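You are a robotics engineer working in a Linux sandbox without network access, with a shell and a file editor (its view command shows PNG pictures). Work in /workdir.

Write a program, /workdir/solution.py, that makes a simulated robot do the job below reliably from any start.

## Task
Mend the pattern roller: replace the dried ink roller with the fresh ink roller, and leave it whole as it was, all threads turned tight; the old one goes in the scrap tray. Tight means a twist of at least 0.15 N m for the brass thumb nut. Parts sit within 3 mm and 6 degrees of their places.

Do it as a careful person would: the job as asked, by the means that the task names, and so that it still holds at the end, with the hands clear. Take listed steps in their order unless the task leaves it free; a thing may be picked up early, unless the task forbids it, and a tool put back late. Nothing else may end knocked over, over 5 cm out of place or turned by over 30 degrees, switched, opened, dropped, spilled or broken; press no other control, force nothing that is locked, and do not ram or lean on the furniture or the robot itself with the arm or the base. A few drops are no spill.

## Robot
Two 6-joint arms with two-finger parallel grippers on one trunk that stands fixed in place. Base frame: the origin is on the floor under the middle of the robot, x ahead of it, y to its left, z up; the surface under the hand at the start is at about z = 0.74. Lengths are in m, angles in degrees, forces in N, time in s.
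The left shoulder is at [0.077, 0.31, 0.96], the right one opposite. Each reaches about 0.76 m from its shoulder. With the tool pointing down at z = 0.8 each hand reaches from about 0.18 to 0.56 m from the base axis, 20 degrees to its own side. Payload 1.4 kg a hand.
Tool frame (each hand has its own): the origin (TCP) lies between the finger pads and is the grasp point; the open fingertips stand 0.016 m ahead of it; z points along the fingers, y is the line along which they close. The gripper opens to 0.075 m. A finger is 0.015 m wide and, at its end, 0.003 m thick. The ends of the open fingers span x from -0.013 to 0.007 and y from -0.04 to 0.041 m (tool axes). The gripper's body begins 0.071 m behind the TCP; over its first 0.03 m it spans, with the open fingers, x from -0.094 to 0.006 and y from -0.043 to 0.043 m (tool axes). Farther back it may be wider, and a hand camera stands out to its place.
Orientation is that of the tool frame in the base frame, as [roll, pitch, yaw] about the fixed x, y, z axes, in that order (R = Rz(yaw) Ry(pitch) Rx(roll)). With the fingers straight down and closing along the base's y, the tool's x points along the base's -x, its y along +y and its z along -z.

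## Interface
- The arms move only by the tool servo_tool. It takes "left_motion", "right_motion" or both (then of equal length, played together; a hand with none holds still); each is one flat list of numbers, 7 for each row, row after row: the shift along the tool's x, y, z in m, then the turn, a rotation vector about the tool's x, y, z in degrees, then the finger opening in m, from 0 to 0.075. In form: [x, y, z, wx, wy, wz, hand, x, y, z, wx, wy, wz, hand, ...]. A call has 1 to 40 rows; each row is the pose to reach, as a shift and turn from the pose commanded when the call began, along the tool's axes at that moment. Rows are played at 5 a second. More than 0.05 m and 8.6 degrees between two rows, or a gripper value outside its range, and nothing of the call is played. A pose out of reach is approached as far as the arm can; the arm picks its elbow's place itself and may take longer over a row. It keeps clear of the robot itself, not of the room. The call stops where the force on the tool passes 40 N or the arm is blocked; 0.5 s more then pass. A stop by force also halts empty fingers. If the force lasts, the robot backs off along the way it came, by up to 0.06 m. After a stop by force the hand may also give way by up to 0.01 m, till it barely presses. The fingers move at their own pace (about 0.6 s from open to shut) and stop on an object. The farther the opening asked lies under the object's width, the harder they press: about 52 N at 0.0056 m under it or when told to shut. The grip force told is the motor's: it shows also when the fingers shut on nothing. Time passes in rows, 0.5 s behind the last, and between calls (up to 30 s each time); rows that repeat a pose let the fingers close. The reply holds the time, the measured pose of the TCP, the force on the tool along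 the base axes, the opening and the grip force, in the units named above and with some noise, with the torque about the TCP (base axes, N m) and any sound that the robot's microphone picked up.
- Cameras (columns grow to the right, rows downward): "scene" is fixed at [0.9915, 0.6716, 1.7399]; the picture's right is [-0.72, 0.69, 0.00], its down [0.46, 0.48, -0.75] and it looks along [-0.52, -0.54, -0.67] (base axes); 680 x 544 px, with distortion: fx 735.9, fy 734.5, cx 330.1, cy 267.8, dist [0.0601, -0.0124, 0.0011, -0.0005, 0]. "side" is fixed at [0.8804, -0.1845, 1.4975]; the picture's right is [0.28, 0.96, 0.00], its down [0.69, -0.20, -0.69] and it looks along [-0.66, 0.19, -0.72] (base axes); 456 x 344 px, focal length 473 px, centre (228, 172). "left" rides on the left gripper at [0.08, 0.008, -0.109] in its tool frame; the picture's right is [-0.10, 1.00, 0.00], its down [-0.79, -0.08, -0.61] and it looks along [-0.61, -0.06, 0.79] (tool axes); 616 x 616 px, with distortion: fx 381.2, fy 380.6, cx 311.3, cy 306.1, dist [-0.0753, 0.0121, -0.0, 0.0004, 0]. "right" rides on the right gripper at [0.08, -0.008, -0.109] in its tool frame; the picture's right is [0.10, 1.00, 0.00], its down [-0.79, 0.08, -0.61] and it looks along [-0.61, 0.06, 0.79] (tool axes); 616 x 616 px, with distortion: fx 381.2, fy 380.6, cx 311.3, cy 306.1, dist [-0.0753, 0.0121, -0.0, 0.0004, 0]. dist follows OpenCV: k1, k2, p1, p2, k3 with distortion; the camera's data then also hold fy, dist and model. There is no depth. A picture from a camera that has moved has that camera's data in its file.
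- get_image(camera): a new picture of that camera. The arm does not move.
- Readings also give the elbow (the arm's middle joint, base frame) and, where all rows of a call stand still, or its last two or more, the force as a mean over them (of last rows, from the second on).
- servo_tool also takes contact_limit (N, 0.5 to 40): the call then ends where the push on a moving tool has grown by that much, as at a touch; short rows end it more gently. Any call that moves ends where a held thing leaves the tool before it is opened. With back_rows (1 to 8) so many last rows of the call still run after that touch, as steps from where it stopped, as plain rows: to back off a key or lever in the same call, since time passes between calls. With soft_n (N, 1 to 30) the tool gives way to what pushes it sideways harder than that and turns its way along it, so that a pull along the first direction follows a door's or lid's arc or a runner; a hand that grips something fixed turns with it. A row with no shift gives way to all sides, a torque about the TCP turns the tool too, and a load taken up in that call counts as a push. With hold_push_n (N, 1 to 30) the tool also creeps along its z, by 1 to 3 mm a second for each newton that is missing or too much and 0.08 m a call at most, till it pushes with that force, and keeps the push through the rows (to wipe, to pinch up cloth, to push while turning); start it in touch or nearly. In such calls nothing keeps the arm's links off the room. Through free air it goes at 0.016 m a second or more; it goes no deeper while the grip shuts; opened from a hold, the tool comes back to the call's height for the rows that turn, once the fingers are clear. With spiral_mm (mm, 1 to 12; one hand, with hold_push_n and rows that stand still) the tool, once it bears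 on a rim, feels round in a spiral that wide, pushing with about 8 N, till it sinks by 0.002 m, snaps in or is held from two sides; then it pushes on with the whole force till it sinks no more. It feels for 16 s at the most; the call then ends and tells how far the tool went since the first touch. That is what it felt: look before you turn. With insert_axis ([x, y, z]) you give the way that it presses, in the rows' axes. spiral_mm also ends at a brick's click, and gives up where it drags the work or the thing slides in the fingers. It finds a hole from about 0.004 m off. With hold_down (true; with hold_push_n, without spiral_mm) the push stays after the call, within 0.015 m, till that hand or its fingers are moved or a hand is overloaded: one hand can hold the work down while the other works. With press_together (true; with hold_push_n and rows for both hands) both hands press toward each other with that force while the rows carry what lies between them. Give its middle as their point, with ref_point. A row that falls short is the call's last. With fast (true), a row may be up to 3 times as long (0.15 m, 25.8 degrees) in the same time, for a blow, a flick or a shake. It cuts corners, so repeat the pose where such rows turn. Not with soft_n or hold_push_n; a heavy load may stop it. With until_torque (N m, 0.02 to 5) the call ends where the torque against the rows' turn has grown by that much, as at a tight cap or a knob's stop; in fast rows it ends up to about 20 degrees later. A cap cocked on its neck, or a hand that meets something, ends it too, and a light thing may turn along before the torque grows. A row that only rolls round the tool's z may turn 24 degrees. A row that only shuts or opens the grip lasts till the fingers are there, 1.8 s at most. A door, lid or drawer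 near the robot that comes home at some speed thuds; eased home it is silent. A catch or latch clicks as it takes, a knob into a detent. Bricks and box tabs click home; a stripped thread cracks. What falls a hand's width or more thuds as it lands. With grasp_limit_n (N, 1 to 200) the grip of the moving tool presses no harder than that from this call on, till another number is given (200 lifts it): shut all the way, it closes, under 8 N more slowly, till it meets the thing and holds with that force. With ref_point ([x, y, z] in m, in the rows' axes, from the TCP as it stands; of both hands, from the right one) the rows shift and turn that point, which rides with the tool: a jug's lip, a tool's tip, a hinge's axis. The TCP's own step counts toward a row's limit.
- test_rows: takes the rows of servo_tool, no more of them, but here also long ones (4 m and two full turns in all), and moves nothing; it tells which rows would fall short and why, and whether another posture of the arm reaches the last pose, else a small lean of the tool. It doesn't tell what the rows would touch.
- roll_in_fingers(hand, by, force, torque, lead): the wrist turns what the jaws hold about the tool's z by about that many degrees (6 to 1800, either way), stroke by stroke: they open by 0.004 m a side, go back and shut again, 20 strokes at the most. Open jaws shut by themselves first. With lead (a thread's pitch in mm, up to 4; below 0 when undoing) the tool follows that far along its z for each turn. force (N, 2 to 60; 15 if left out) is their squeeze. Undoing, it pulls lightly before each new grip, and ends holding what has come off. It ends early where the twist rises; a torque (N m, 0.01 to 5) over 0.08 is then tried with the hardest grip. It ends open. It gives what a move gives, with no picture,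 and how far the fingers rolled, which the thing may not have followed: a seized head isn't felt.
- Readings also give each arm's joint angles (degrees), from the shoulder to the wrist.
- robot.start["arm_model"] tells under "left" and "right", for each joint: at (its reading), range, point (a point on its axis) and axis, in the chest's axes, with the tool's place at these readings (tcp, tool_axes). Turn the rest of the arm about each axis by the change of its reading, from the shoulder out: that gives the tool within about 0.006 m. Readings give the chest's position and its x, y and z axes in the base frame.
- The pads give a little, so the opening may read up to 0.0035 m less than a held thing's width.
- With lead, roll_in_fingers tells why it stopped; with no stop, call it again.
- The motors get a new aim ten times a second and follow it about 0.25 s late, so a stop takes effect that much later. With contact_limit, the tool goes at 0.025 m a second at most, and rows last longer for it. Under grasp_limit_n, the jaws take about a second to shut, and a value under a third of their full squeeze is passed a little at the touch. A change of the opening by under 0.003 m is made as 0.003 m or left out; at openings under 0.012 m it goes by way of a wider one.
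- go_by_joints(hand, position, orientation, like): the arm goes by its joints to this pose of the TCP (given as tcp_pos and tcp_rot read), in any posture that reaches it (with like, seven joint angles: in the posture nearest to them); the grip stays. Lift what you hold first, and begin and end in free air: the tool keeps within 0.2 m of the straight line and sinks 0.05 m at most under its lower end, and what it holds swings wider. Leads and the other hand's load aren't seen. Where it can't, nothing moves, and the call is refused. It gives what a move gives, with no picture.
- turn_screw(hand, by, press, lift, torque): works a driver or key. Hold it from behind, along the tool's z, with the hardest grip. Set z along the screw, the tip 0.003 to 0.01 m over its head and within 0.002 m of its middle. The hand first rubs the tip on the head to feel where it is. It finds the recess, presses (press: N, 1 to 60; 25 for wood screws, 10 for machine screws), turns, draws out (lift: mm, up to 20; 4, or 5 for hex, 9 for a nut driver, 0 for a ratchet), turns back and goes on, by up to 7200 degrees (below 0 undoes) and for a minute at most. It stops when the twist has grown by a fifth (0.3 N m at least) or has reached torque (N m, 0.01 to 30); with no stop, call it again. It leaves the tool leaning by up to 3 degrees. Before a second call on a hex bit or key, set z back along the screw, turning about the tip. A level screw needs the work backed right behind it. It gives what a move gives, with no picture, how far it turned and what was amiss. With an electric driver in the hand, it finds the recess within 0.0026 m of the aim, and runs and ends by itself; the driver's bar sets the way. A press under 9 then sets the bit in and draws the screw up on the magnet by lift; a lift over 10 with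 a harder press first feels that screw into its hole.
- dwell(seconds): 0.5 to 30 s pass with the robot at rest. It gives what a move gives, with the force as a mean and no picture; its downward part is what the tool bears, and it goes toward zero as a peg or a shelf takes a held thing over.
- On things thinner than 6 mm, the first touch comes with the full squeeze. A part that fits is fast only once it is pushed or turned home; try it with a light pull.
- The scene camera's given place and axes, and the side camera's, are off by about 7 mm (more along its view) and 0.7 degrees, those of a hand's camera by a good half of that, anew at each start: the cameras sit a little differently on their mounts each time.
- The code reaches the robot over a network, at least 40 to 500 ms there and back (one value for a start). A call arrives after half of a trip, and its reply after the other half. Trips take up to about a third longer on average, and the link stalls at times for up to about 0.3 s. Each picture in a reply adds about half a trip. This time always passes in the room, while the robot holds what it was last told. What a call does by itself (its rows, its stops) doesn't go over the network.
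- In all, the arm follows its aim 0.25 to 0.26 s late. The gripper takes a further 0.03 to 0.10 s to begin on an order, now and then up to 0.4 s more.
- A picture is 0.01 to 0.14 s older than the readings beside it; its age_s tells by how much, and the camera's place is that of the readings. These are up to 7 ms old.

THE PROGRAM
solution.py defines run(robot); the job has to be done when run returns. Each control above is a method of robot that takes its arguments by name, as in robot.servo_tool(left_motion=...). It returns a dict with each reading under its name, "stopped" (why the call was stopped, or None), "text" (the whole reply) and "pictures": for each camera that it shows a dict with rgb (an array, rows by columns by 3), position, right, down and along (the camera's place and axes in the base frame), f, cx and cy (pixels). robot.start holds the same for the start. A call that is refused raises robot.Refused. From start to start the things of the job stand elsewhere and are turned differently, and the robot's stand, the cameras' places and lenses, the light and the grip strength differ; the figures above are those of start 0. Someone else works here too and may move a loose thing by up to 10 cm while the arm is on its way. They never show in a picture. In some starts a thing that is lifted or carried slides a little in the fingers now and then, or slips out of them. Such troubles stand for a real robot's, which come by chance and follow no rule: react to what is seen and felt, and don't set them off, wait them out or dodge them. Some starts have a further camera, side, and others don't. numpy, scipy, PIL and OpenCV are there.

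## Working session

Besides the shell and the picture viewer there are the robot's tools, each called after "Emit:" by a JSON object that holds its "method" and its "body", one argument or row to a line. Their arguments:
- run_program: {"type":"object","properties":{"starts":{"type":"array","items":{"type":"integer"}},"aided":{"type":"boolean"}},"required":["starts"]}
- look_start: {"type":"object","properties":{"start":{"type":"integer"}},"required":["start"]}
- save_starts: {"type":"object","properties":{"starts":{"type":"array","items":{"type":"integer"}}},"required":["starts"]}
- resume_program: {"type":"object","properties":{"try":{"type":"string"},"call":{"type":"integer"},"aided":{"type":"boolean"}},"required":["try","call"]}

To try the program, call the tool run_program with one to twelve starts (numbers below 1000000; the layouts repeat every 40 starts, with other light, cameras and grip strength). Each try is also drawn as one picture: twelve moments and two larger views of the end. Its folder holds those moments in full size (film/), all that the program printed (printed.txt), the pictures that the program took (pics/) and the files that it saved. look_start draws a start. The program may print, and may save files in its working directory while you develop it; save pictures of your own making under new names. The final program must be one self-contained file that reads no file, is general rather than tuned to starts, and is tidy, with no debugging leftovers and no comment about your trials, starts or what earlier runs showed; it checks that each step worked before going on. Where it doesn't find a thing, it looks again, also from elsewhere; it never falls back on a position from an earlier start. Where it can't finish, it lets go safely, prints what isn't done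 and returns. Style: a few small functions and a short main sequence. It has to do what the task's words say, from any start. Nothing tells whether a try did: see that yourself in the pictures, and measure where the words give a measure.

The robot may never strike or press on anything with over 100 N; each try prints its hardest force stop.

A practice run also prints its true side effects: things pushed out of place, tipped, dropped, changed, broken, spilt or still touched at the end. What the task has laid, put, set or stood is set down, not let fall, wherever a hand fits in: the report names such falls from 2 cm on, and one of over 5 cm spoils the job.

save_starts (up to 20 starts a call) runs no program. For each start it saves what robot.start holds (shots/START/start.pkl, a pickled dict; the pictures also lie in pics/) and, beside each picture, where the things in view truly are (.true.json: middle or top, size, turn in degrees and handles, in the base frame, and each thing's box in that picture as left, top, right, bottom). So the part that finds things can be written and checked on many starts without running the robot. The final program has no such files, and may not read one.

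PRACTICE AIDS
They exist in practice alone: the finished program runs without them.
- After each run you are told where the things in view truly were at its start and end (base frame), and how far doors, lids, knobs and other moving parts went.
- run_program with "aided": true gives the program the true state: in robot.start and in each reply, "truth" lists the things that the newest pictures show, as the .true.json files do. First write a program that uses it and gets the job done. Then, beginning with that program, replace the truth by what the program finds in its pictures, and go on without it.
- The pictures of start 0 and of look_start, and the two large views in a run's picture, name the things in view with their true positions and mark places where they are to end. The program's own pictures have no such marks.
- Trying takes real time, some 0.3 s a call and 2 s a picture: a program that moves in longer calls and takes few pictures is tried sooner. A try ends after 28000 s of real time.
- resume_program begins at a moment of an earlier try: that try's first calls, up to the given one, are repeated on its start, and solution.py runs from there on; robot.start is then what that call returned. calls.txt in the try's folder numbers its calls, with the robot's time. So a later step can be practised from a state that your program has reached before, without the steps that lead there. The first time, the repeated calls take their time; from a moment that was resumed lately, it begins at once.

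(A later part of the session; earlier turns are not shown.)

```bash
cd /workdir; cat dev/p_head.py dev/p_geom.py dev/p_model.py dev/p_hand.py
```

```text
"""Mends the pattern roller.

Thumb nut and side plate come off, the dried ink roller goes into the scrap tray, the fresh one onto
its axle, and plate and nut go back on. The motors' readings are too coarse for these fits, so the
hands' cameras steer: the outlines of the things are laid on the pictures' edges, which tells where
the hand, the work and the load truly are.
"""
from collections import namedtuple
from contextlib import suppress
from operator import itemgetter

import cv2
import numpy as np
from scipy.ndimage import gaussian_filter1d
from scipy.spatial import ConvexHull
from scipy.spatial.transform import Rotation

MM = 0.001
DEG = np.pi / 180
UP = np.array([0.0, 0.0, 1.0])
HERE = np.eye(4)
inv = np.linalg.inv
norm = np.linalg.norm
first = itemgetter(0)


class Trouble(Exception):
    """A step that can't be finished."""


class Slip(Exception):
    """The load has left the fingers."""


# ---------------------------------------------------------------- poses

def turn(vector):
    return cv2.Rodrigues(np.asarray(vector, float))[0]


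def turn_of(matrix):
    return Rotation.from_matrix(matrix[:3, :3]).as_rotvec()


def pose(place=(0, 0, 0), axes=np.eye(3)):
    matrix = np.eye(4)
    matrix[:3, :3], matrix[:3, 3] = axes, place
    return matrix


def standing(place, yaw=0.0, tilt=0.0):
    return pose(place, turn(UP * yaw * DEG) @ turn([0, tilt * DEG, 0]))


def apply(matrix, points):
    return np.asarray(points) @ matrix[:3, :3].T + matrix[:3, 3]


def twist(step, pivot):
    """The motion that shifts by step[:3] and turns by step[3:], in the axes of the pivot pose."""
    return pivot @ pose(step[:3], turn(step[3:])) @ inv(pivot)


def shifted(place, step):
    return pose(place[:3, 3] + step[:3], turn(step[3:]) @ place[:3, :3])


def gap(goal, now):
    """The step by which one pose is shifted to another."""
    return np.r_[goal[:3, 3] - now[:3, 3], turn_of(goal[:3, :3] @ now[:3, :3].T)]


def raised(place, height):
    return pose(UP * height) @ place


def bearing(vector):
    return np.arctan2(vector[1], vector[0]) / DEG


def slope_of(place):
    """The angle between a pose's z and the upward line."""
    return np.arccos(np.clip(place[2, 2], -1, 1)) / DEG


def tilt_of(place):
    return min(slope_of(place), 180 - slope_of(place))


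def spread(*values):
    """Expected errors: three shifts in mm and three turns in degrees."""
    return np.array(values) * np.repeat([MM, DEG], 3)


# ---------------------------------------------------------------- the things, in the work frame
# Its origin lies on the board's top under the ink roller's axle, y runs from handle to wheel.
# Shapes are given in mm.

TEAL, PURPLE, RED = np.array([[-1, 0.5, 0.5], [0, -1.2, 1.2], [1, -0.5, -0.5]])
WOOD, BROWN, BRASS = np.array([[1.7, 1.7, -3.4], [1.2, -0.2, -2], [0, 1.2, -1.2]])
WHITE, DARK, SHADE = np.array([[-0.6, 1, 0], [-0.4, -0.4, -0.4], [0, -1, -1]])
MAUVE, FACE = np.array([[-1, -1, 1.3], TEAL, -TEAL]), np.array([TEAL, -SHADE])


def prism(outline, low, high):
    return np.vstack([np.c_[outline, np.full(len(outline), z)] for z in (low, high)]) * MM


def box(x0, x1, y0, y1, low, high):
    return prism([(x0, y0), (x1, y0), (x1, y1), (x0, y1)], low, high)


def arc(radius, x=0, y=0, start=0, end=352.5):
    angles = np.arange(start, end + 1, 7.5) * DEG
    return np.c_[x + radius * np.cos(angles), y + radius * np.sin(angles)]


def lathe(*rings, y=0):
    """A round shape from pairs of radius and height."""
    return np.vstack([prism(arc(radius, 0, y), height - 0.01, height) for radius, height in rings])


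def roller(paint):
    body = lathe(*((radius, side * z) for side in (-1, 1) for radius, z in ((14.5, 11.1), (13.3, 12.3), (7, 12.7))))
    return [Solid(body, paint), *(Solid(lathe((radius, z)), colour) for z in (-12.75, 12.75)
                                  for radius, colour in ((7.1, -1.5 * DARK), (4.35, DARK)))]


BENCH_TOP, TABLE = 0.74, -9 * MM
STUD, WHEEL = -44.7, 43.9
CHEEK = np.vstack([arc(8, 8, 51.7, 0, 90), arc(8, -8, 51.7, 90, 180), arc(16, 0, -48.7, 180, 360)])
SQUARE = np.vstack([arc(12, 30.7 * x, 30.7 * y, start, start + 90)
                    for x, y, start in ((1, 1, 0), (-1, 1, 90), (-1, -1, 180), (1, -1, 270))])
POSTS = {"nut": Solid(lathe((3.1, 36), (3.1, 51), (2, 52.8), y=STUD), -TEAL),
         "fresh": Solid(lathe((4.05, 6), (4.05, 35)), -TEAL)}
SHAPES = {
    "board": [Solid(box(-160, 39.7, -271.2, 168.8, -9, 0), WOOD, 0.3)],
    "stops": [Solid(prism(arc(3.5, -80.3, 119.2), 0, 11), BROWN, 2),
              *(Solid(box(-115.3, -65.5, y, y + 6.7, 0, 7.7), BROWN) for y in (-74.9, 5.4)),
              *(Solid(box(x, x + 7.7, y, y + 17.6, 0, 7.4), BROWN) for x in (-24.4, 16.7) for y in (-55.3, 33.1))],
    "frame": [Solid(lathe((25.2, 33.5), y=WHEEL), WHITE), Solid(lathe((28.5, 8), (28.5, 33), y=WHEEL)),
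              Solid(prism(CHEEK, 0, 6), TEAL, 0.5), Solid(prism(CHEEK, 5.9, 6), FACE, 0.5),
              Solid(box(-13, 13, -58.8, -32.5, 6, 36)), Solid(box(-13, 13, -156, -58, 8, 34)),
              Solid(box(-10, 10, 59, 68, 0, 7.4)), *POSTS.values(),
              *(Solid(lathe((2.5, 34), (2.5, 41.5), (1.5, 43.5), y=y)) for y in (0, WHEEL))],
    "plate": [Solid(prism(CHEEK, -3, 3), TEAL), Solid(prism(CHEEK, 2.9, 3), FACE),
              *(Solid(lathe((radius, 3), y=y), SHADE, 2) for radius, y in ((3.45, STUD), (3, 0), (3, WHEEL)))],
    "nut": [Solid(lathe((7, -5), (11.1, -3.4), (11.9, -2.6), (11.9, 4.2), (11.1, 5)), BRASS),
            *(Solid(lathe((3.23, z)), DARK) for z in (-5.02, 5.02))],
    "trunk": [Solid(box(-150, 153, -440, 440, -170, -110))],
    "old": roller(MAUVE),
    "fresh": roller(PURPLE),
    "tray": [Solid(np.vstack([prism(SQUARE * 0.95, -12, -11), prism(SQUARE, 8.5, 9.5)]), RED, hollow=True),
             Solid(prism(SQUARE * 0.9, -12, -8)),
             *(Solid(box(*sides, 4, 9.5)) for near in (-42, 38)
               for sides in ((near, near + 4, -35, 35), (-35, 35, near, near + 4)))],
}
# Middle and range of log(r / g), log(b / g) and brightness.
COLOURS = {"plate": ([-1.2, 0, -0.3], [0.55, 0.4, 3]), "nut": ([0.3, -1.1, -0.4], [0.35, 0.42, 3]),
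           "old": ([0.1, 0.1, -0.7, 0.05, 0.08, -0.25], [0.18, 0.18, 0.5]), "fresh": ([0.5, 0.9, -1], [0.5, 0.55, 3]),
           "tray": ([1.5, -0.1, -1], [0.55, 0.4, 3])}
HALF = {name: abs(shapes[0].points).max(0) for name, shapes in SHAPES.items()}
SEATS = {"plate": pose(UP * 39 * MM), "nut": pose(np.array([0, STUD, 47.3]) * MM),
         "old": pose(UP * 21 * MM), "fresh": pose(UP * 21 * MM)}
FIXED = {"board": HERE, "stops": HERE}
ROUND = ("nut", "old", "fresh")
THREAD = 6 * MM
FLIP = standing((0, 0, 0), 0, 180)


def placed(places):
    return [(solid, place) for name, place in places.items() for solid in SHAPES[name]]


class Relief:
    """The height of all that stands on the bench, on a millimetre grid."""

    def __init__(self, places):
        levels = np.full((1200, 1200), TABLE, np.float32)
        corners = [apply(place, solid.points) for solid, place in placed(places) if not solid.hollow]
        for points in sorted(corners, key=lambda points: points[:, 2].max()):
            cv2.fillConvexPoly(levels, cv2.convexHull(self.cells(points)), points[:, 2].max())
        self.levels = {0: levels}

    @staticmethod
    def cells(points):
        return (points[..., :2] / MM + 600).round().clip(0, 1199).astype(np.int32)

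    def over(self, points, margin=0):
        """How high the points stand over what lies within `margin` mm of them."""
        if margin not in self.levels:
            patch = cv2.getStructuringElement(cv2.MORPH_ELLIPSE, (2 * margin + 1, 2 * margin + 1))
            self.levels[margin] = cv2.dilate(self.levels[0], patch)
        u, v = self.cells(points).T
        return (points[:, 2] - self.levels[margin][v, u]).min()

    def room(self, points):
        """The free space beside the points, in mm."""
        return next((margin for margin in (8, 5, 3, 1) if self.over(points, margin) > 0), 0)


# ---------------------------------------------------------------- the hands

JOINTS = [0, 1, 3, 4, 5, 6]
MOUNTS = {"left": pose([0.08, 0.008, -0.1094], turn(np.array([-28.43, -31.38, 91.76]) * DEG)),
          "right": pose([0.08, -0.008, -0.1094], turn(np.array([-30.56, -27.73, 81.09]) * DEG))}
FINGER = np.array([(-32.09, 1.14, -16.14), (-17.22, 0.13, 0.37), (-4.6, 0.15, 14.4), (5.81, 0.17, 14.34),
                   (6.42, 2.71, 14.49), (6.64, 7.55, -13.21), (6.76, 20.94, -45.44),
                   (7, 30, -65), (-45, 2, -60), (-6, 0, 16), (-6, 3, 16), (6.5, 0, 16), (6.5, 3, 16)]) * MM
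FINGER_CLOUD, TIP = Solid(FINGER).cloud, FINGER[-4:]
BODY_CLOUD = np.vstack([Solid(box(-94, 8, -50, 50, -130, -68)).cloud,
                        apply(MOUNTS["left"], Solid(box(-24, 24, -24, 24, -26, 4)).cloud)])
PINCH = np.array([-1, 0, 9.5]) * MM


def tool(point, yaw, lean):
    """The tool's pose with the pinch at this point; it leans about the line the fingers close along."""
    axes = standing(point, yaw, -lean)[:3, :3] @ np.diag([-1.0, 1, -1])
    return pose(point - axes @ PINCH, axes)


def yaw_of(place):
    return bearing(np.cross(place[:3, 1], UP))


def fingers(opening, points=FINGER):
    return [(points + [0, opening / 2, 0]) * [1, sign, 1] for sign in (1, -1)]


def width_of(name, play=0.0):
    return 2 * (HALF[name][0] + play)


def gripper(*openings):
    return np.vstack([BODY_CLOUD, *(part for opening in openings for part in fingers(opening, FINGER_CLOUD))])


def between(start, end, share):
    """A pose on the straight way between two, with the hand never turned through its back."""
    swing = UP * (yaw_of(end) - yaw_of(start)) * DEG
    rest = turn_of(turn(-swing) @ end[:3, :3] @ start[:3, :3].T)
    axes = turn(swing * share) @ turn(rest * share) @ start[:3, :3]
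    return pose(apply(start, PINCH) * (1 - share) + apply(end, PINCH) * share - axes @ PINCH, axes)


class FingerEdge:
    """A finger's outline as the hand's camera sees it."""
    paint, weight, hollow = DARK, 1.0, True

    def __init__(self, points):
        self.points = points[:7][::-1] if points[0, 1] > 0 else points[:7]

    def rim(self, place, eye):
        return np.c_[0:6, 1:7]


class Linkage:
    """One arm's joints, for telling what it reaches; the hand is never rolled fully backwards."""

    def __init__(self, start, side):
        model = start["arm_model"][side]
        chest = pose(start["chest position"], np.transpose(start["chest axes"]))
        self.rest, self.range = np.radians(model["at"])[JOINTS], np.radians(model["range"])[JOINTS]
        self.range[-1, 0] += 15 * DEG
        self.points = apply(chest, np.array(model["point"])[JOINTS])
        self.axes = np.array(model["axis"])[JOINTS] @ chest[:3, :3].T
        self.axes /= norm(self.axes, axis=1)[:, None]
        self.tool = chest @ pose(model["tcp"], Rotation.from_matrix(np.transpose(model["tool_axes"])).as_matrix())

    def forward(self, angles):
        motion, axes, points = HERE, [], []
        for axis, point, angle in zip(self.axes, self.points, angles - self.rest):
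            axes.append(motion[:3, :3] @ axis)
            points.append(apply(motion, point))
            motion = motion @ twist(np.r_[0, 0, 0, axis * angle], pose(point))
        place = motion @ self.tool
        return place, np.c_[np.cross(axes, place[:3, 3] - points), axes].T

    def solve(self, goal):
        """The joint angles that come nearest to a pose, and whether they reach it."""
        angles, scale = self.rest, np.repeat([1, 0.2], 3)
        for _ in range(14):
            place, slopes = self.forward(angles)
            miss, slopes = gap(goal, place) * scale, slopes * scale[:, None]
            if norm(miss) < 0.3 * MM:
                return angles, True
            step = np.linalg.solve(slopes.T @ slopes + 1e-4 * np.eye(6), slopes.T @ miss)
            angles = np.clip(angles + step * min(1, 0.6 / abs(step).max()), *self.range.T)
        return angles, False

    def spare(self, goal):
        """Degrees left to the nearest joint limit or to a stretched elbow; below 0 if out of reach."""
        angles, reached = self.solve(goal)
        room = np.r_[angles - self.range[:, 0], self.range[:, 1] - angles] / DEG
        return min(room.min(), (angles[2] / DEG - 25) / 2) if reached else -1.0


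class Hand:
    """One hand. `read` is its pose by the motors, `error` what its camera adds to that, `aim` its command."""

    def __init__(self, bench, side):
        self.bench, self.robot, self.side, self.reply = bench, bench.robot, side, bench.robot.start
        self.linkage = Linkage(self.reply, side)
        self.mount, self.error = MOUNTS[side], np.zeros(6)
        self.sent, self.grip, self.checked = bench.work @ self.read, self.opening, None
        self.load, self.hold = None, HERE

    @property
    def read(self):
        axes = Rotation.from_euler("xyz", self.reply[self.side + "_tcp_rot"], degrees=True).as_matrix()
        return inv(self.bench.work) @ pose(self.reply[self.side + "_tcp_pos"], axes)

    @property
    def place(self):
        return shifted(self.read, self.error)

    @property
    def aim(self):
        return inv(self.bench.work) @ self.sent

    @property
    def home(self):
        return inv(self.bench.work) @ tool(np.array([0.24, 0.4 if self.side == "left" else -0.4, 0.96]), 0, 0)

    @property
    def opening(self):
        return min(self.reply[self.side + "_opening"], 0.075)

    @property
    def torque(self):
        return self.reply[self.side + "_wrist_torque"][2]

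    def holds(self, name):
        return -4.5 * MM < self.opening - width_of(name) < 3.5 * MM

    def command(self, place):
        return shifted(place, -self.error)

    def spare(self, place):
        return self.linkage.spare(self.bench.work @ self.command(place))

    def midway(self, start, end):
        """The pose at which each joint is halfway between two poses."""
        angles = [self.linkage.solve(self.bench.work @ self.command(place))[0] for place in (start, end)]
        return shifted(inv(self.bench.work) @ self.linkage.forward(np.mean(angles, 0))[0], self.error)

    def play(self, aims, **options):
        """Runs the command through these poses; False if the call was cut short or the hand stayed behind."""
        rows = []
        for aim in aims:
            step = inv(self.aim) @ aim
            rows += [*step[:3, 3], *turn_of(step) / DEG, self.grip]
        try:
            self.reply = self.robot.servo_tool(**{self.side + "_motion": [float(v) for v in rows]}, **options)
        except self.robot.Refused:
            note('SOUND REFUSED')  #D
            return False
        short = self.reply["stopped"] or any("out of reach" in key for key in self.reply)
        behind = norm(gap(aims[-1], self.read)[:3])
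        aim = self.read if short or behind > 12 * MM else aims[-1]
        if "row's line" in str(short):
            path = [self.aim, *aims]
            path = [between(a, b, share) for a, b in zip(path, path[1:]) for share in np.linspace(0, 1, 9)]
            aim = min(path, key=lambda place: norm(gap(place, self.read)[:3]))
        self.sent = self.bench.work @ aim
        if short: note('   short',[v[:150] for k,v in self.reply.items() if k=='stopped' and v or 'out of reach' in k],*ft(self))  #D
        if self.load and not self.holds(self.load):
            raise Slip
        if behind > 12 * MM and not short: note('   BEHIND',behind*1000)  #D
        return not short and behind < 20 * MM

    def steer(self, aim, speed=0.1, rest=3, **options):
        """Eases the command along a straight line to this one."""
        step = gap(aim, self.aim)
        angle = max(norm(step[3:]) / DEG, abs(yaw_of(aim) - yaw_of(self.aim)))
        count = int(np.ceil(1.6 * max(norm(step[:3]) * 5 / speed, angle / 7.5, 0.5)))
        shares = (1 - np.cos(np.arange(1, count + 1) * np.pi / count)) / 2
        aims = [between(self.aim, aim, share) for share in shares] + [aim] * rest
        return all(self.play(aims[at:at + 40], **options) for at in range(0, len(aims), 40))

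    def go(self, place, **options):
        return self.steer(self.command(place), **options)

    def rise(self, height, **options):
        return self.steer(raised(self.aim, height), **options)

    def swoop(self, aim):
        """Lifts a little and comes down steadily on this command; joints that start from rest stick and jump."""
        lift = [raised(between(self.aim, aim, share), share * 11 * MM) for share in (0.3, 0.7, 1, 1)]
        self.play(lift + [raised(aim, height * MM) for height in (9.5, 7.5, 5.5, 3.5, 1.5, 0, 0, 0)])

    def settle(self, place, within, tries):
        """Corrects the command till the hand has come to rest near this place."""
        for _ in range(tries):
            miss = gap(place, self.place)
            if norm(miss[:3]) < within and norm(miss[3:]) < 20 * within:
                return
            self.steer(shifted(self.aim, 0.5 * miss))

    def set_grip(self, opening, force=None):
        self.grip = opening
        self.play([self.aim] * (5 if force else 3), **({"grasp_limit_n": force} if force else {}))

    def picture(self):
        picture = Picture(self.robot.get_image(camera=self.side)["pictures"][self.side])
        picture.place = self.mount
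        return picture

    def calibrate(self):
        """Finds how the camera sits on the gripper from the outline of the fingers."""
        edges = [(FingerEdge(points), HERE) for points in fingers(self.opening)]
        fit = Fit(self.picture(), [(edges, self.mount, spread(5, 5, 5, 0.15, 0.15, 0.15))], 36)
        note('calibrate',self.side,fit.match,mmdeg(gap(inv(fit.motions[0]) @ self.mount,self.mount)))  #D
        if fit.match > 0.7:
            self.mount = inv(fit.motions[0]) @ self.mount
        return fit.match > 0.7

    def view(self):
        """A picture placed in the work frame, with the gripper masked out."""
        picture = self.picture()
        for points in fingers(self.opening):
            cv2.fillPoly(picture.free, [picture.pixels(points[:9]).round().astype(np.int32)], 0)
        picture.free[400:] = 0
        picture.free = cv2.erode(picture.free, np.ones((7, 7), np.uint8))
        picture.place = self.place @ self.mount
        return picture
```

```bash
cd /workdir; cat dev/p_bench.py dev/p_plan.py
```

```text
# ---------------------------------------------------------------- finding things

PLAY, LIFT = spread(0.6, 0.8, 0, 0, 0, 0.4), spread(0.3, 0.3, 3, 1.5, 1, 0.3)


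def board_guesses(picture, level):
    """Where the work frame may lie, going by patches of the side plate's and the nut's colour."""
    for middle, axis, size in picture.blobs(COLOURS["plate"], level + 33 * MM):
        for yaw in (axis - 90, axis + 90) if 18 * MM < size < 55 * MM else ():
            yield standing(middle, yaw) @ pose(np.array([0, 5, -33]) * MM)
    for middle, _, size in picture.blobs(COLOURS["nut"], level + SEATS["nut"][2, 3]):
        if 3 * MM < size < 10 * MM:
            yield pose(middle - SEATS["nut"][:3, 3])


def find_board(picture, level):
    """The work frame in the picture's own frame, or None."""
    solids, best = placed({**FIXED, "frame": HERE, "plate": SEATS["plate"], "nut": SEATS["nut"]}), (0.5, None)
    for guess in board_guesses(picture, level):
        reach = int(picture.focus[0] * 0.025 / norm(guess[:3, 3] - picture.place[:3, 3]))
        fit = Fit(picture, [([(solid, guess @ place) for solid, place in solids], guess,
                             spread(10, 10, 5, 2, 2, 5))], reach)
        if fit.seen > 150:
            best = max(best, (fit.match, fit.motions[0] @ guess), key=first)
    note('board',best[0])  #D
    return best[1]


def upended(name, place):
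    """The same pose of a thing with its z not pointing down; only the nut isn't alike both ways up."""
    if place[2, 2] < 0 and name != "nut":
        place = place @ FLIP
    return standing(place[:3, 3], bearing(place[:3, 2]), slope_of(place)) if name in ROUND else place


def off_board(point):
    corners = SHAPES["board"][0].points
    return norm((point - point.clip(corners.min(0), corners.max(0)))[:2])


def on_frame(point):
    return abs(point[0]) < 32 * MM and -160 * MM < point[1] < 80 * MM


class Bench:
    """What is known of the work: `mounted` parts are placed on the frame, `loose` ones on the bench."""

    def __init__(self, robot):
        self.robot, self.frame, self.loose, self.sure = robot, HERE, {}, False
        self.mounted = {name: SEATS[name] for name in ("old", "plate", "nut")}
        self.cameras = [name for name in ("scene", "side") if name in robot.start["pictures"]]
        self.work = pose([0.42, 0, BENCH_TOP - TABLE])  # The middle of the hands' reach, till the board is found.
        self.hands = [Hand(self, side) for side in ("left", "right")]

    def places(self, *without):
        places = {**FIXED, "frame": self.frame, "trunk": inv(self.work) @ pose(self.robot.start["chest position"]),
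                  **self.loose, **{name: self.frame @ seat for name, seat in self.mounted.items()}}
        return {name: place for name, place in places.items() if name not in without}

    def in_place(self, name):
        return name in self.mounted and slope_of(self.mounted[name]) < 90

    def hidden(self, eye, points, names=("trunk",)):
        """Whether the things named hide any of these points from a camera at this pose."""
        solids = placed({name: self.places()[name] for name in names})
        return any(solid.hides(place, eye[:3, 3], points).any() for solid, place in solids if not solid.hollow)

    def register(self, picture, pivot, doubt, play):
        """Places the picture by the board and the frame; the frame has some play in its cleats."""
        frame, others = self.places(*FIXED, "trunk", *self.loose, *ROUND), self.places(*FIXED, "frame", "plate")
        for scale in (doubt, 2 * doubt + 1):
            fit = Fit(picture, [(placed(FIXED), pivot, scale * spread(1.5, 1.5, 1.5, 0.5, 0.5, 0.5)),
                                (placed(frame), self.frame, play)], int(8 * scale), placed(others))
            note('   fit',scale,fit.match,fit.seen)  #D
            if fit.match > 0.55 and fit.seen > 40 and norm(turn_of(fit.motions[0])) < 7 * DEG:
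                picture.place, self.frame = inv(fit.motions[0]) @ picture.place, fit.motions[1] @ self.frame
                return True
        return False

    def look(self, hand, play=PLAY):
        """A picture of the hand's camera; it tells where the load is and, if `sure`, the hand and the frame."""
        picture = hand.view()
        if hand.load:
            self.check_load(hand, picture)
        step = gap(hand.read, hand.checked)
        self.sure = self.register(picture, hand.place, min(1 + norm(step[:3]) * 15 + norm(step[3:]), 3), play)
        if self.sure:
            hand.error, hand.checked = gap(picture.place @ inv(hand.mount), hand.read), hand.read
        note('look' if self.sure else 'BLIND',hand.side,mmdeg(hand.error),'pinch',apply(hand.place,PINCH)*1000,'frame',mmdeg(gap(self.frame,HERE))[[0,1,5]]); keep(self,hand,picture)  #D
        return picture

    def check_load(self, hand, picture):
        """Follows a thing that slides in the fingers, and masks it out of the picture."""
        solids, pivot = placed({hand.load: hand.place @ hand.hold}), hand.place @ pose(PINCH)
        fits = [Fit(picture, [(solids, pivot, spread(0.5 * scale, 0.4, 0.5 * scale, 0.5, 1.5 * scale, 0.5))], 4 * scale)
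                for scale in (1, 6)]
        fit = fits[int(fits[1].match > fits[0].match + 0.05)]
        if fit.match > 0.55:
            hand.hold = inv(hand.place) @ fit.motions[0] @ hand.place @ hand.hold
        note('   load',hand.load,fits[0].match,fits[1].match,fit.seen,mmdeg(gap(inv(pivot)@fit.motions[0]@pivot,HERE)),'tilt',tilt_of(hand.place@hand.hold))  #D
        picture.mask(apply(hand.place @ hand.hold, SHAPES[hand.load][0].points))

    def fit(self, picture, name, guess, doubt, reach=0.0, shown=0.25):
        """How well a thing's outline fits up to `reach` from this guess, and its pose there."""
        reach = int(min(picture.focus[0] * reach / norm(guess[:3, 3] - picture.place[:3, 3]), 40))
        fit = Fit(picture, [(placed({name: guess}), pose(guess[:3, 3]), doubt)], reach,
                  placed(self.places(name, "board")))
        if fit.seen <= 12 or fit.outline.shown < shown:
            return 0, guess
        inside = fit.outline.across(picture.log, np.array([-3.0]))[:, 0]
        mistaken = name in ("old", "fresh") and (np.percentile(inside @ PURPLE, 70) > 0.25) != (name == "fresh")
        if name in ("old", "fresh") and fit.match>.6: INK.append((name,np.percentile(inside @ PURPLE, 70)))  #D
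        return fit.match * (not mistaken), fit.motions[0] @ guess

    def measure(self, picture, name, guess, reach, shown):
        """Fits a loose thing and sets it on its support, level or on its side where it is nearly so."""
        match, place = self.fit(picture, name, guess, spread(6, 6, 4, 8, 8, 10), reach, shown)
        if match < 0.45 or name == "tray" and tilt_of(place) > 15:
            return 0, place
        place, relief = upended(name, place), Relief(FIXED if name == "tray" else self.places(name))
        middle, rests = place[:3, 3], [(place, 2)]
        if tilt_of(place) < 20:
            rests.insert(0, (standing(middle, bearing(place[:3, 0])), 0))
        if tilt_of(place) > 75 and name in ROUND:
            rests.insert(0, (standing(middle, bearing(place[:3, 2]), 90), 0))
        for rest, sway in rests:
            drop = relief.over(middle + (apply(rest, SHAPES[name][0].cloud) - middle) * [0.7, 0.7, 1])
            if abs(drop) < 13 * MM:
                rest = pose(picture.on_level(picture.pixels(middle), middle[2] - drop)[0], rest[:3, :3])
                firm, rest = self.fit(picture, name, rest, spread(2, 2, 0, sway, sway, 3))
                if firm > match - (0.25 if sway else 0.12):
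                    return max(firm, 0.95 * match), upended(name, rest)
        buried = relief.over(middle[None]) < -5 * MM - HALF[name][2]
        return 0 if buried or drop > 25 * MM else 0.9 * match, place

    def track(self, picture, name):
        """Whether a loose thing is still about where it was; its pose is brought up to date."""
        if name not in self.loose:
            return False
        last = self.loose[name]
        guesses = [last] + [standing(last[:3, 3], bearing(last[:3, 0]))] * int(tilt_of(last) > 20)
        match, place = max((self.measure(picture, name, guess, 8 * MM, 0.25) for guess in guesses), key=first)
        note('   track',name,match,show(place),truth(self,name))  #D
        if match > 0.6:
            self.loose[name] = place
        return match > 0.6

    def spot(self, picture, name):
        """Whether a loose thing shows anywhere in the picture; its pose is brought up to date."""
        best, size = (0.6, None), HALF[name].max()
        blobs = [*picture.blobs(COLOURS[name], HALF[name][2]),
                 *(blob for blob in picture.blobs(COLOURS[name], 45 * MM) if on_frame(blob[0]))]
        for middle, axis, width in blobs:
            if off_board(middle) > (0.15 if name == "tray" else 0.3) or not 0.3 * size < width < 1.3 * size:
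                continue
            turns = {"plate": [(axis - 90, 0), (axis + 90, 0)], "tray": [(yaw, 0) for yaw in (0, 22, 45, 67)]}
            lying = [(yaw, 90) for yaw in range(0, 360 if name == "nut" else 180, 30)]
            for yaw, tilt in turns.get(name, [(0, 0), *lying]):
                found = self.measure(picture, name, standing(middle, yaw, tilt), 15 * MM, 0.6)
                best = max(best, found, key=first)
        if best[1] is not None:
            self.loose[name] = best[1]
            note('   spot',name,best[0],show(best[1]),truth(self,name))  #D
        return best[1] is not None

    def seated(self, picture, name):
        """Whether a part is on its pins, the nut anywhere on its thread; it then counts as mounted."""
        half = THREAD / 2 * (name == "nut")
        seat = self.frame @ raised(SEATS[name], half)
        match, place = self.fit(picture, name, seat, spread(0.3, 0.3, 2 + half / MM, 0.5, 0.5, 0.3), 3 * MM + half)
        off = gap(place, seat)
        note('   seated',name,match,mmdeg(off),'z',place[2,3]*1000,truth(self,name),truth(self,'frame'))  #D
        if match < 0.55 or norm(off[:2]) > 1.8 * MM or tilt_of(place) > 2.5 or not -2 * (MM + half) < off[2] < 2 * MM + half:
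            return False
        self.loose.pop(name, None)
        self.mounted[name] = raised(SEATS[name], half + np.clip(off[2], -half, half))
        return True

    def overlook(self, camera):
        """A picture of a fixed camera, placed in the work frame."""
        picture = Picture(self.robot.get_image(camera=camera)["pictures"][camera])
        picture.place = inv(self.work) @ picture.place
        self.register(picture, HERE, 3, 0 * PLAY)
        return picture


# ---------------------------------------------------------------- choosing how to take and to put

LEANS = (15, 22, 29, 36)
YAWS = range(-150, 151, 20)
BARS = np.array([-90, -30, 10.7]) * MM
Way = namedtuple("Way", "yaw lean depth along last_lean askew")
Plan = namedtuple("Plan", "hand way put goal")


def gripper_round(name):
    return gripper(width_of(name), width_of(name, 6 * MM))


def grasp(name, place, way, relief):
    """The tool's pose round a thing, its tips `depth` under the middle or as low as there is room."""
    if name == "plate":
        take = place @ tool(np.array([0, way.along, 0]), way.yaw, way.lean)
    else:
        square = (bearing(place[:3, 2]) - way.yaw + 90) % 180 - 90
        take = tool(place[:3, 3], way.yaw + square * (tilt_of(place) > 6), way.lean)
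    depth = place[2, 3] - apply(take, TIP)[:, 2].min()
    lift = max(depth - way.depth, 1.2 * MM - relief.over(apply(take, gripper_round(name)), 1))
    return raised(take, lift), depth - lift


def ways_to_take(name, place):
    """Each way with the lean that then sets the thing upright, and the tilt that is left."""
    if name == "plate":
        return [Way(yaw, lean, depth * MM, along * MM, lean, 0)
                for yaw in (-90, 90) for lean in LEANS for depth in (5.5, 1.8) for along in (-2, -24, 22)]
    ways, axis, slope = [], bearing(place[:3, 2]), slope_of(place)
    if slope < 6:
        return [Way(yaw, lean, (3.6 if name == "nut" else 5) * MM, 0, lean, 0) for yaw in YAWS for lean in LEANS]
    if slope > 174:
        return [Way(yaw, lean, 3.6 * MM, 0, lean + 85, 90) for yaw in range(-150, 151, 10) for lean in (-42, -48)]
    for yaw, tilt in ((axis, slope), (axis % 360 - 180, -slope)):
        for lean in (-28, -15, 0, *LEANS):
            upright = lean + tilt if name == "nut" else (lean + tilt + 90) % 180 - 90
            last = np.clip(upright, -28, 36)
            topples = abs(upright - last) < (50 if name == "nut" else 34)
            ways.append(Way(yaw, lean, 7 * MM, 0, *((last, abs(upright - last)) if topples else (lean, 90))))
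    return ways


def ease(hand, name, place, relief):
    """How much reach and room a hand has to spare at this pose; below 0 where it lacks one."""
    room = relief.room(apply(place, gripper_round(name)))
    spare = hand.spare(raised(place, 15 * MM)) - 2.5 if room else -1
    return -1 if spare < 0 else min(spare, 10) + room


def carrying(name, hold, put, goal):
    """The tool's pose, turned about as `put`, that brings a held thing to its goal."""
    if name == "plate":
        return goal @ inv(hold)
    axis = upended(name, put @ hold)[:3, 2]
    axes = turn(np.cross(axis, UP) * (axis[2] > 0.98)) @ put[:3, :3]
    place = pose(goal[:3, 3] - axes @ hold[:3, 3], axes)
    return raised(place, goal[2, 3] - HALF[name][2] - apply(place @ hold, SHAPES[name][0].points)[:, 2].min())


def takes_of(bench, name, place, ways, relief):
    """Those of the ways that a hand can go, each with its merit and the tool's pose."""
    for way in ways:
        take, depth = grasp(name, place, way, relief)
        for hand in bench.hands if depth > 1.5 * MM else ():
            merit = ease(hand, name, take, relief)
            if merit >= 0 and not bench.hidden(raised(take, 40 * MM) @ hand.mount, place[None, :3, 3]):
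                merit += (2 * depth - abs(way.along) / 2) / MM - abs(way.lean - 15) / 4 - way.askew / 2
                yield merit, hand, way, take


def dead_end(bench, name, place, relief):
    """Whether no hand could set a thing upright that lies like this."""
    ways = [way for way in ways_to_take(name, place) if way.askew < 90]
    return not any(hand.spare(tool(place[:3, 3], yaw, way.last_lean)) > 6 for _, hand, way, take
                   in takes_of(bench, name, place, ways, relief) if hand.spare(take) > 6 for yaw in YAWS)


def choose(bench, name, goals, tried):
    """The best plan for moving a thing to the first goal within reach, or None; plans like those tried count less."""
    place, relief, takes = bench.places()[name], Relief(bench.places(name)), []
    for merit, hand, way, take in takes_of(bench, name, place, ways_to_take(name, place), relief):
        alike = sum(old.hand is hand and old.way.lean == way.lean and abs(old.way.yaw - way.yaw) < 30 for old in tried)
        takes.append((merit - 4 * alike, hand, way, take))
    for goal in goals:
        plans, known = [], {}
        for merit, hand, way, take in sorted(takes, key=first, reverse=True)[:60]:
            hold = inv(take) @ place
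            for yaw in YAWS if name in ROUND else (way.yaw,):
                put = carrying(name, hold, tool(UP, yaw, way.last_lean), goal)
                key = hand, yaw, way[1:], round(take[2, 3] / MM)
                if key not in known:
                    known[key] = ease(hand, name, put, relief)
                    if known[key] >= 0 and way.askew == 90 and name != "old":
                        known[key] -= 99 * dead_end(bench, name, upended(name, put @ hold), relief)
                if known[key] >= 0:
                    score = merit + known[key] - 0.02 * abs(yaw_of(put) - yaw_of(take)) - 0.005 * abs(yaw)
                    plans.append((score, Plan(hand, way, put, goal)))
        if plans:
            p=max(plans, key=first); note('plan',name,p[1].hand.side,np.array(p[1].way)*[1,1,1000,1000,1,1],'put',yaw_of(p[1].put),tilt_of(p[1].put),show(goal),(round(float(p[0])),))  #D
            return max(plans, key=first)[1]
    return None


def resting_places(bench, name):
    """Free places on the board for a thing, the handiest first; the plate goes on its two bars."""
    taken = bench.places(name)
    grid = [np.array([x, y, HALF[name][2] / MM]) * MM for x in range(-140, -39, 10) for y in range(-230, 141, 10)]
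    if name == "plate":
        spots = [BARS + np.array([x, y, 0]) * MM for x in (0, 8, -8) for y in (0, -10, 10)]
        spots += sorted(grid, key=lambda spot: norm(spot - BARS))
    else:
        towards = taken["tray"][:3, 3] / 2 if name == "old" else SEATS[name][:3, 3]
        spots = sorted(grid, key=lambda spot: norm(spot - towards))
        if "plate" in bench.mounted:
            taken["plate"] = pose(BARS)
    relief, margin = Relief(taken), 6 if name == "plate" else 20
    return [pose(spot) for spot in spots if relief.over(SHAPES[name][0].cloud + spot, margin) > -0.5 * MM][:16]


def choose_strokes(bench):
    """The hand, lean and range of yaws that turn the nut farthest at a stroke."""
    point, relief, options = bench.places()["nut"][:3, 3] + UP * 8 * MM, Relief(bench.places("nut")), []
    for hand in bench.hands:
        for lean in LEANS:
            yaws = [yaw for yaw in range(-120, 121, 10) if hand.spare(tool(point, yaw, lean)) > 5
                    and relief.room(apply(tool(point, yaw, lean), BODY_CLOUD)) > 5]
            span = min(10 * len(yaws) - 10, 180)
            if span > 30:
                options.append((span - 2 * lean + len(yaws), (hand, lean, np.mean(yaws) + np.array([-span, span]) / 2)))
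    if not options:
        raise Trouble("neither hand reaches the thumb nut")
    o=max(options, key=first)[1]; note('strokes',o[0].side,*o[1:])  #D
    return max(options, key=first)[1]


def choose_view(bench, point, hands):
    """A hand and its pose from which its camera looks down on this point from well above."""
    for lean, distance in ((0, 0.27), (15, 0.25), (30, 0.25), (-15, 0.3)):
        views = []
        for hand in hands:
            for yaw in range(-90, 91, 30):
                place = tool(point, yaw, lean)
                place[:3, 3] += point - apply(place @ hand.mount, np.array([0, -0.4, 0.92]) * distance)
                hidden = bench.hidden(place @ hand.mount, point + box(-25, 25, -25, 25, -9, 0))
                views.append((min(hand.spare(place), 12) - abs(yaw) / 30 - 10 * hidden, hand, place))
        merit, hand, place = max(views, key=first)
        if merit > 4:
            return hand, place
    return None, None
```

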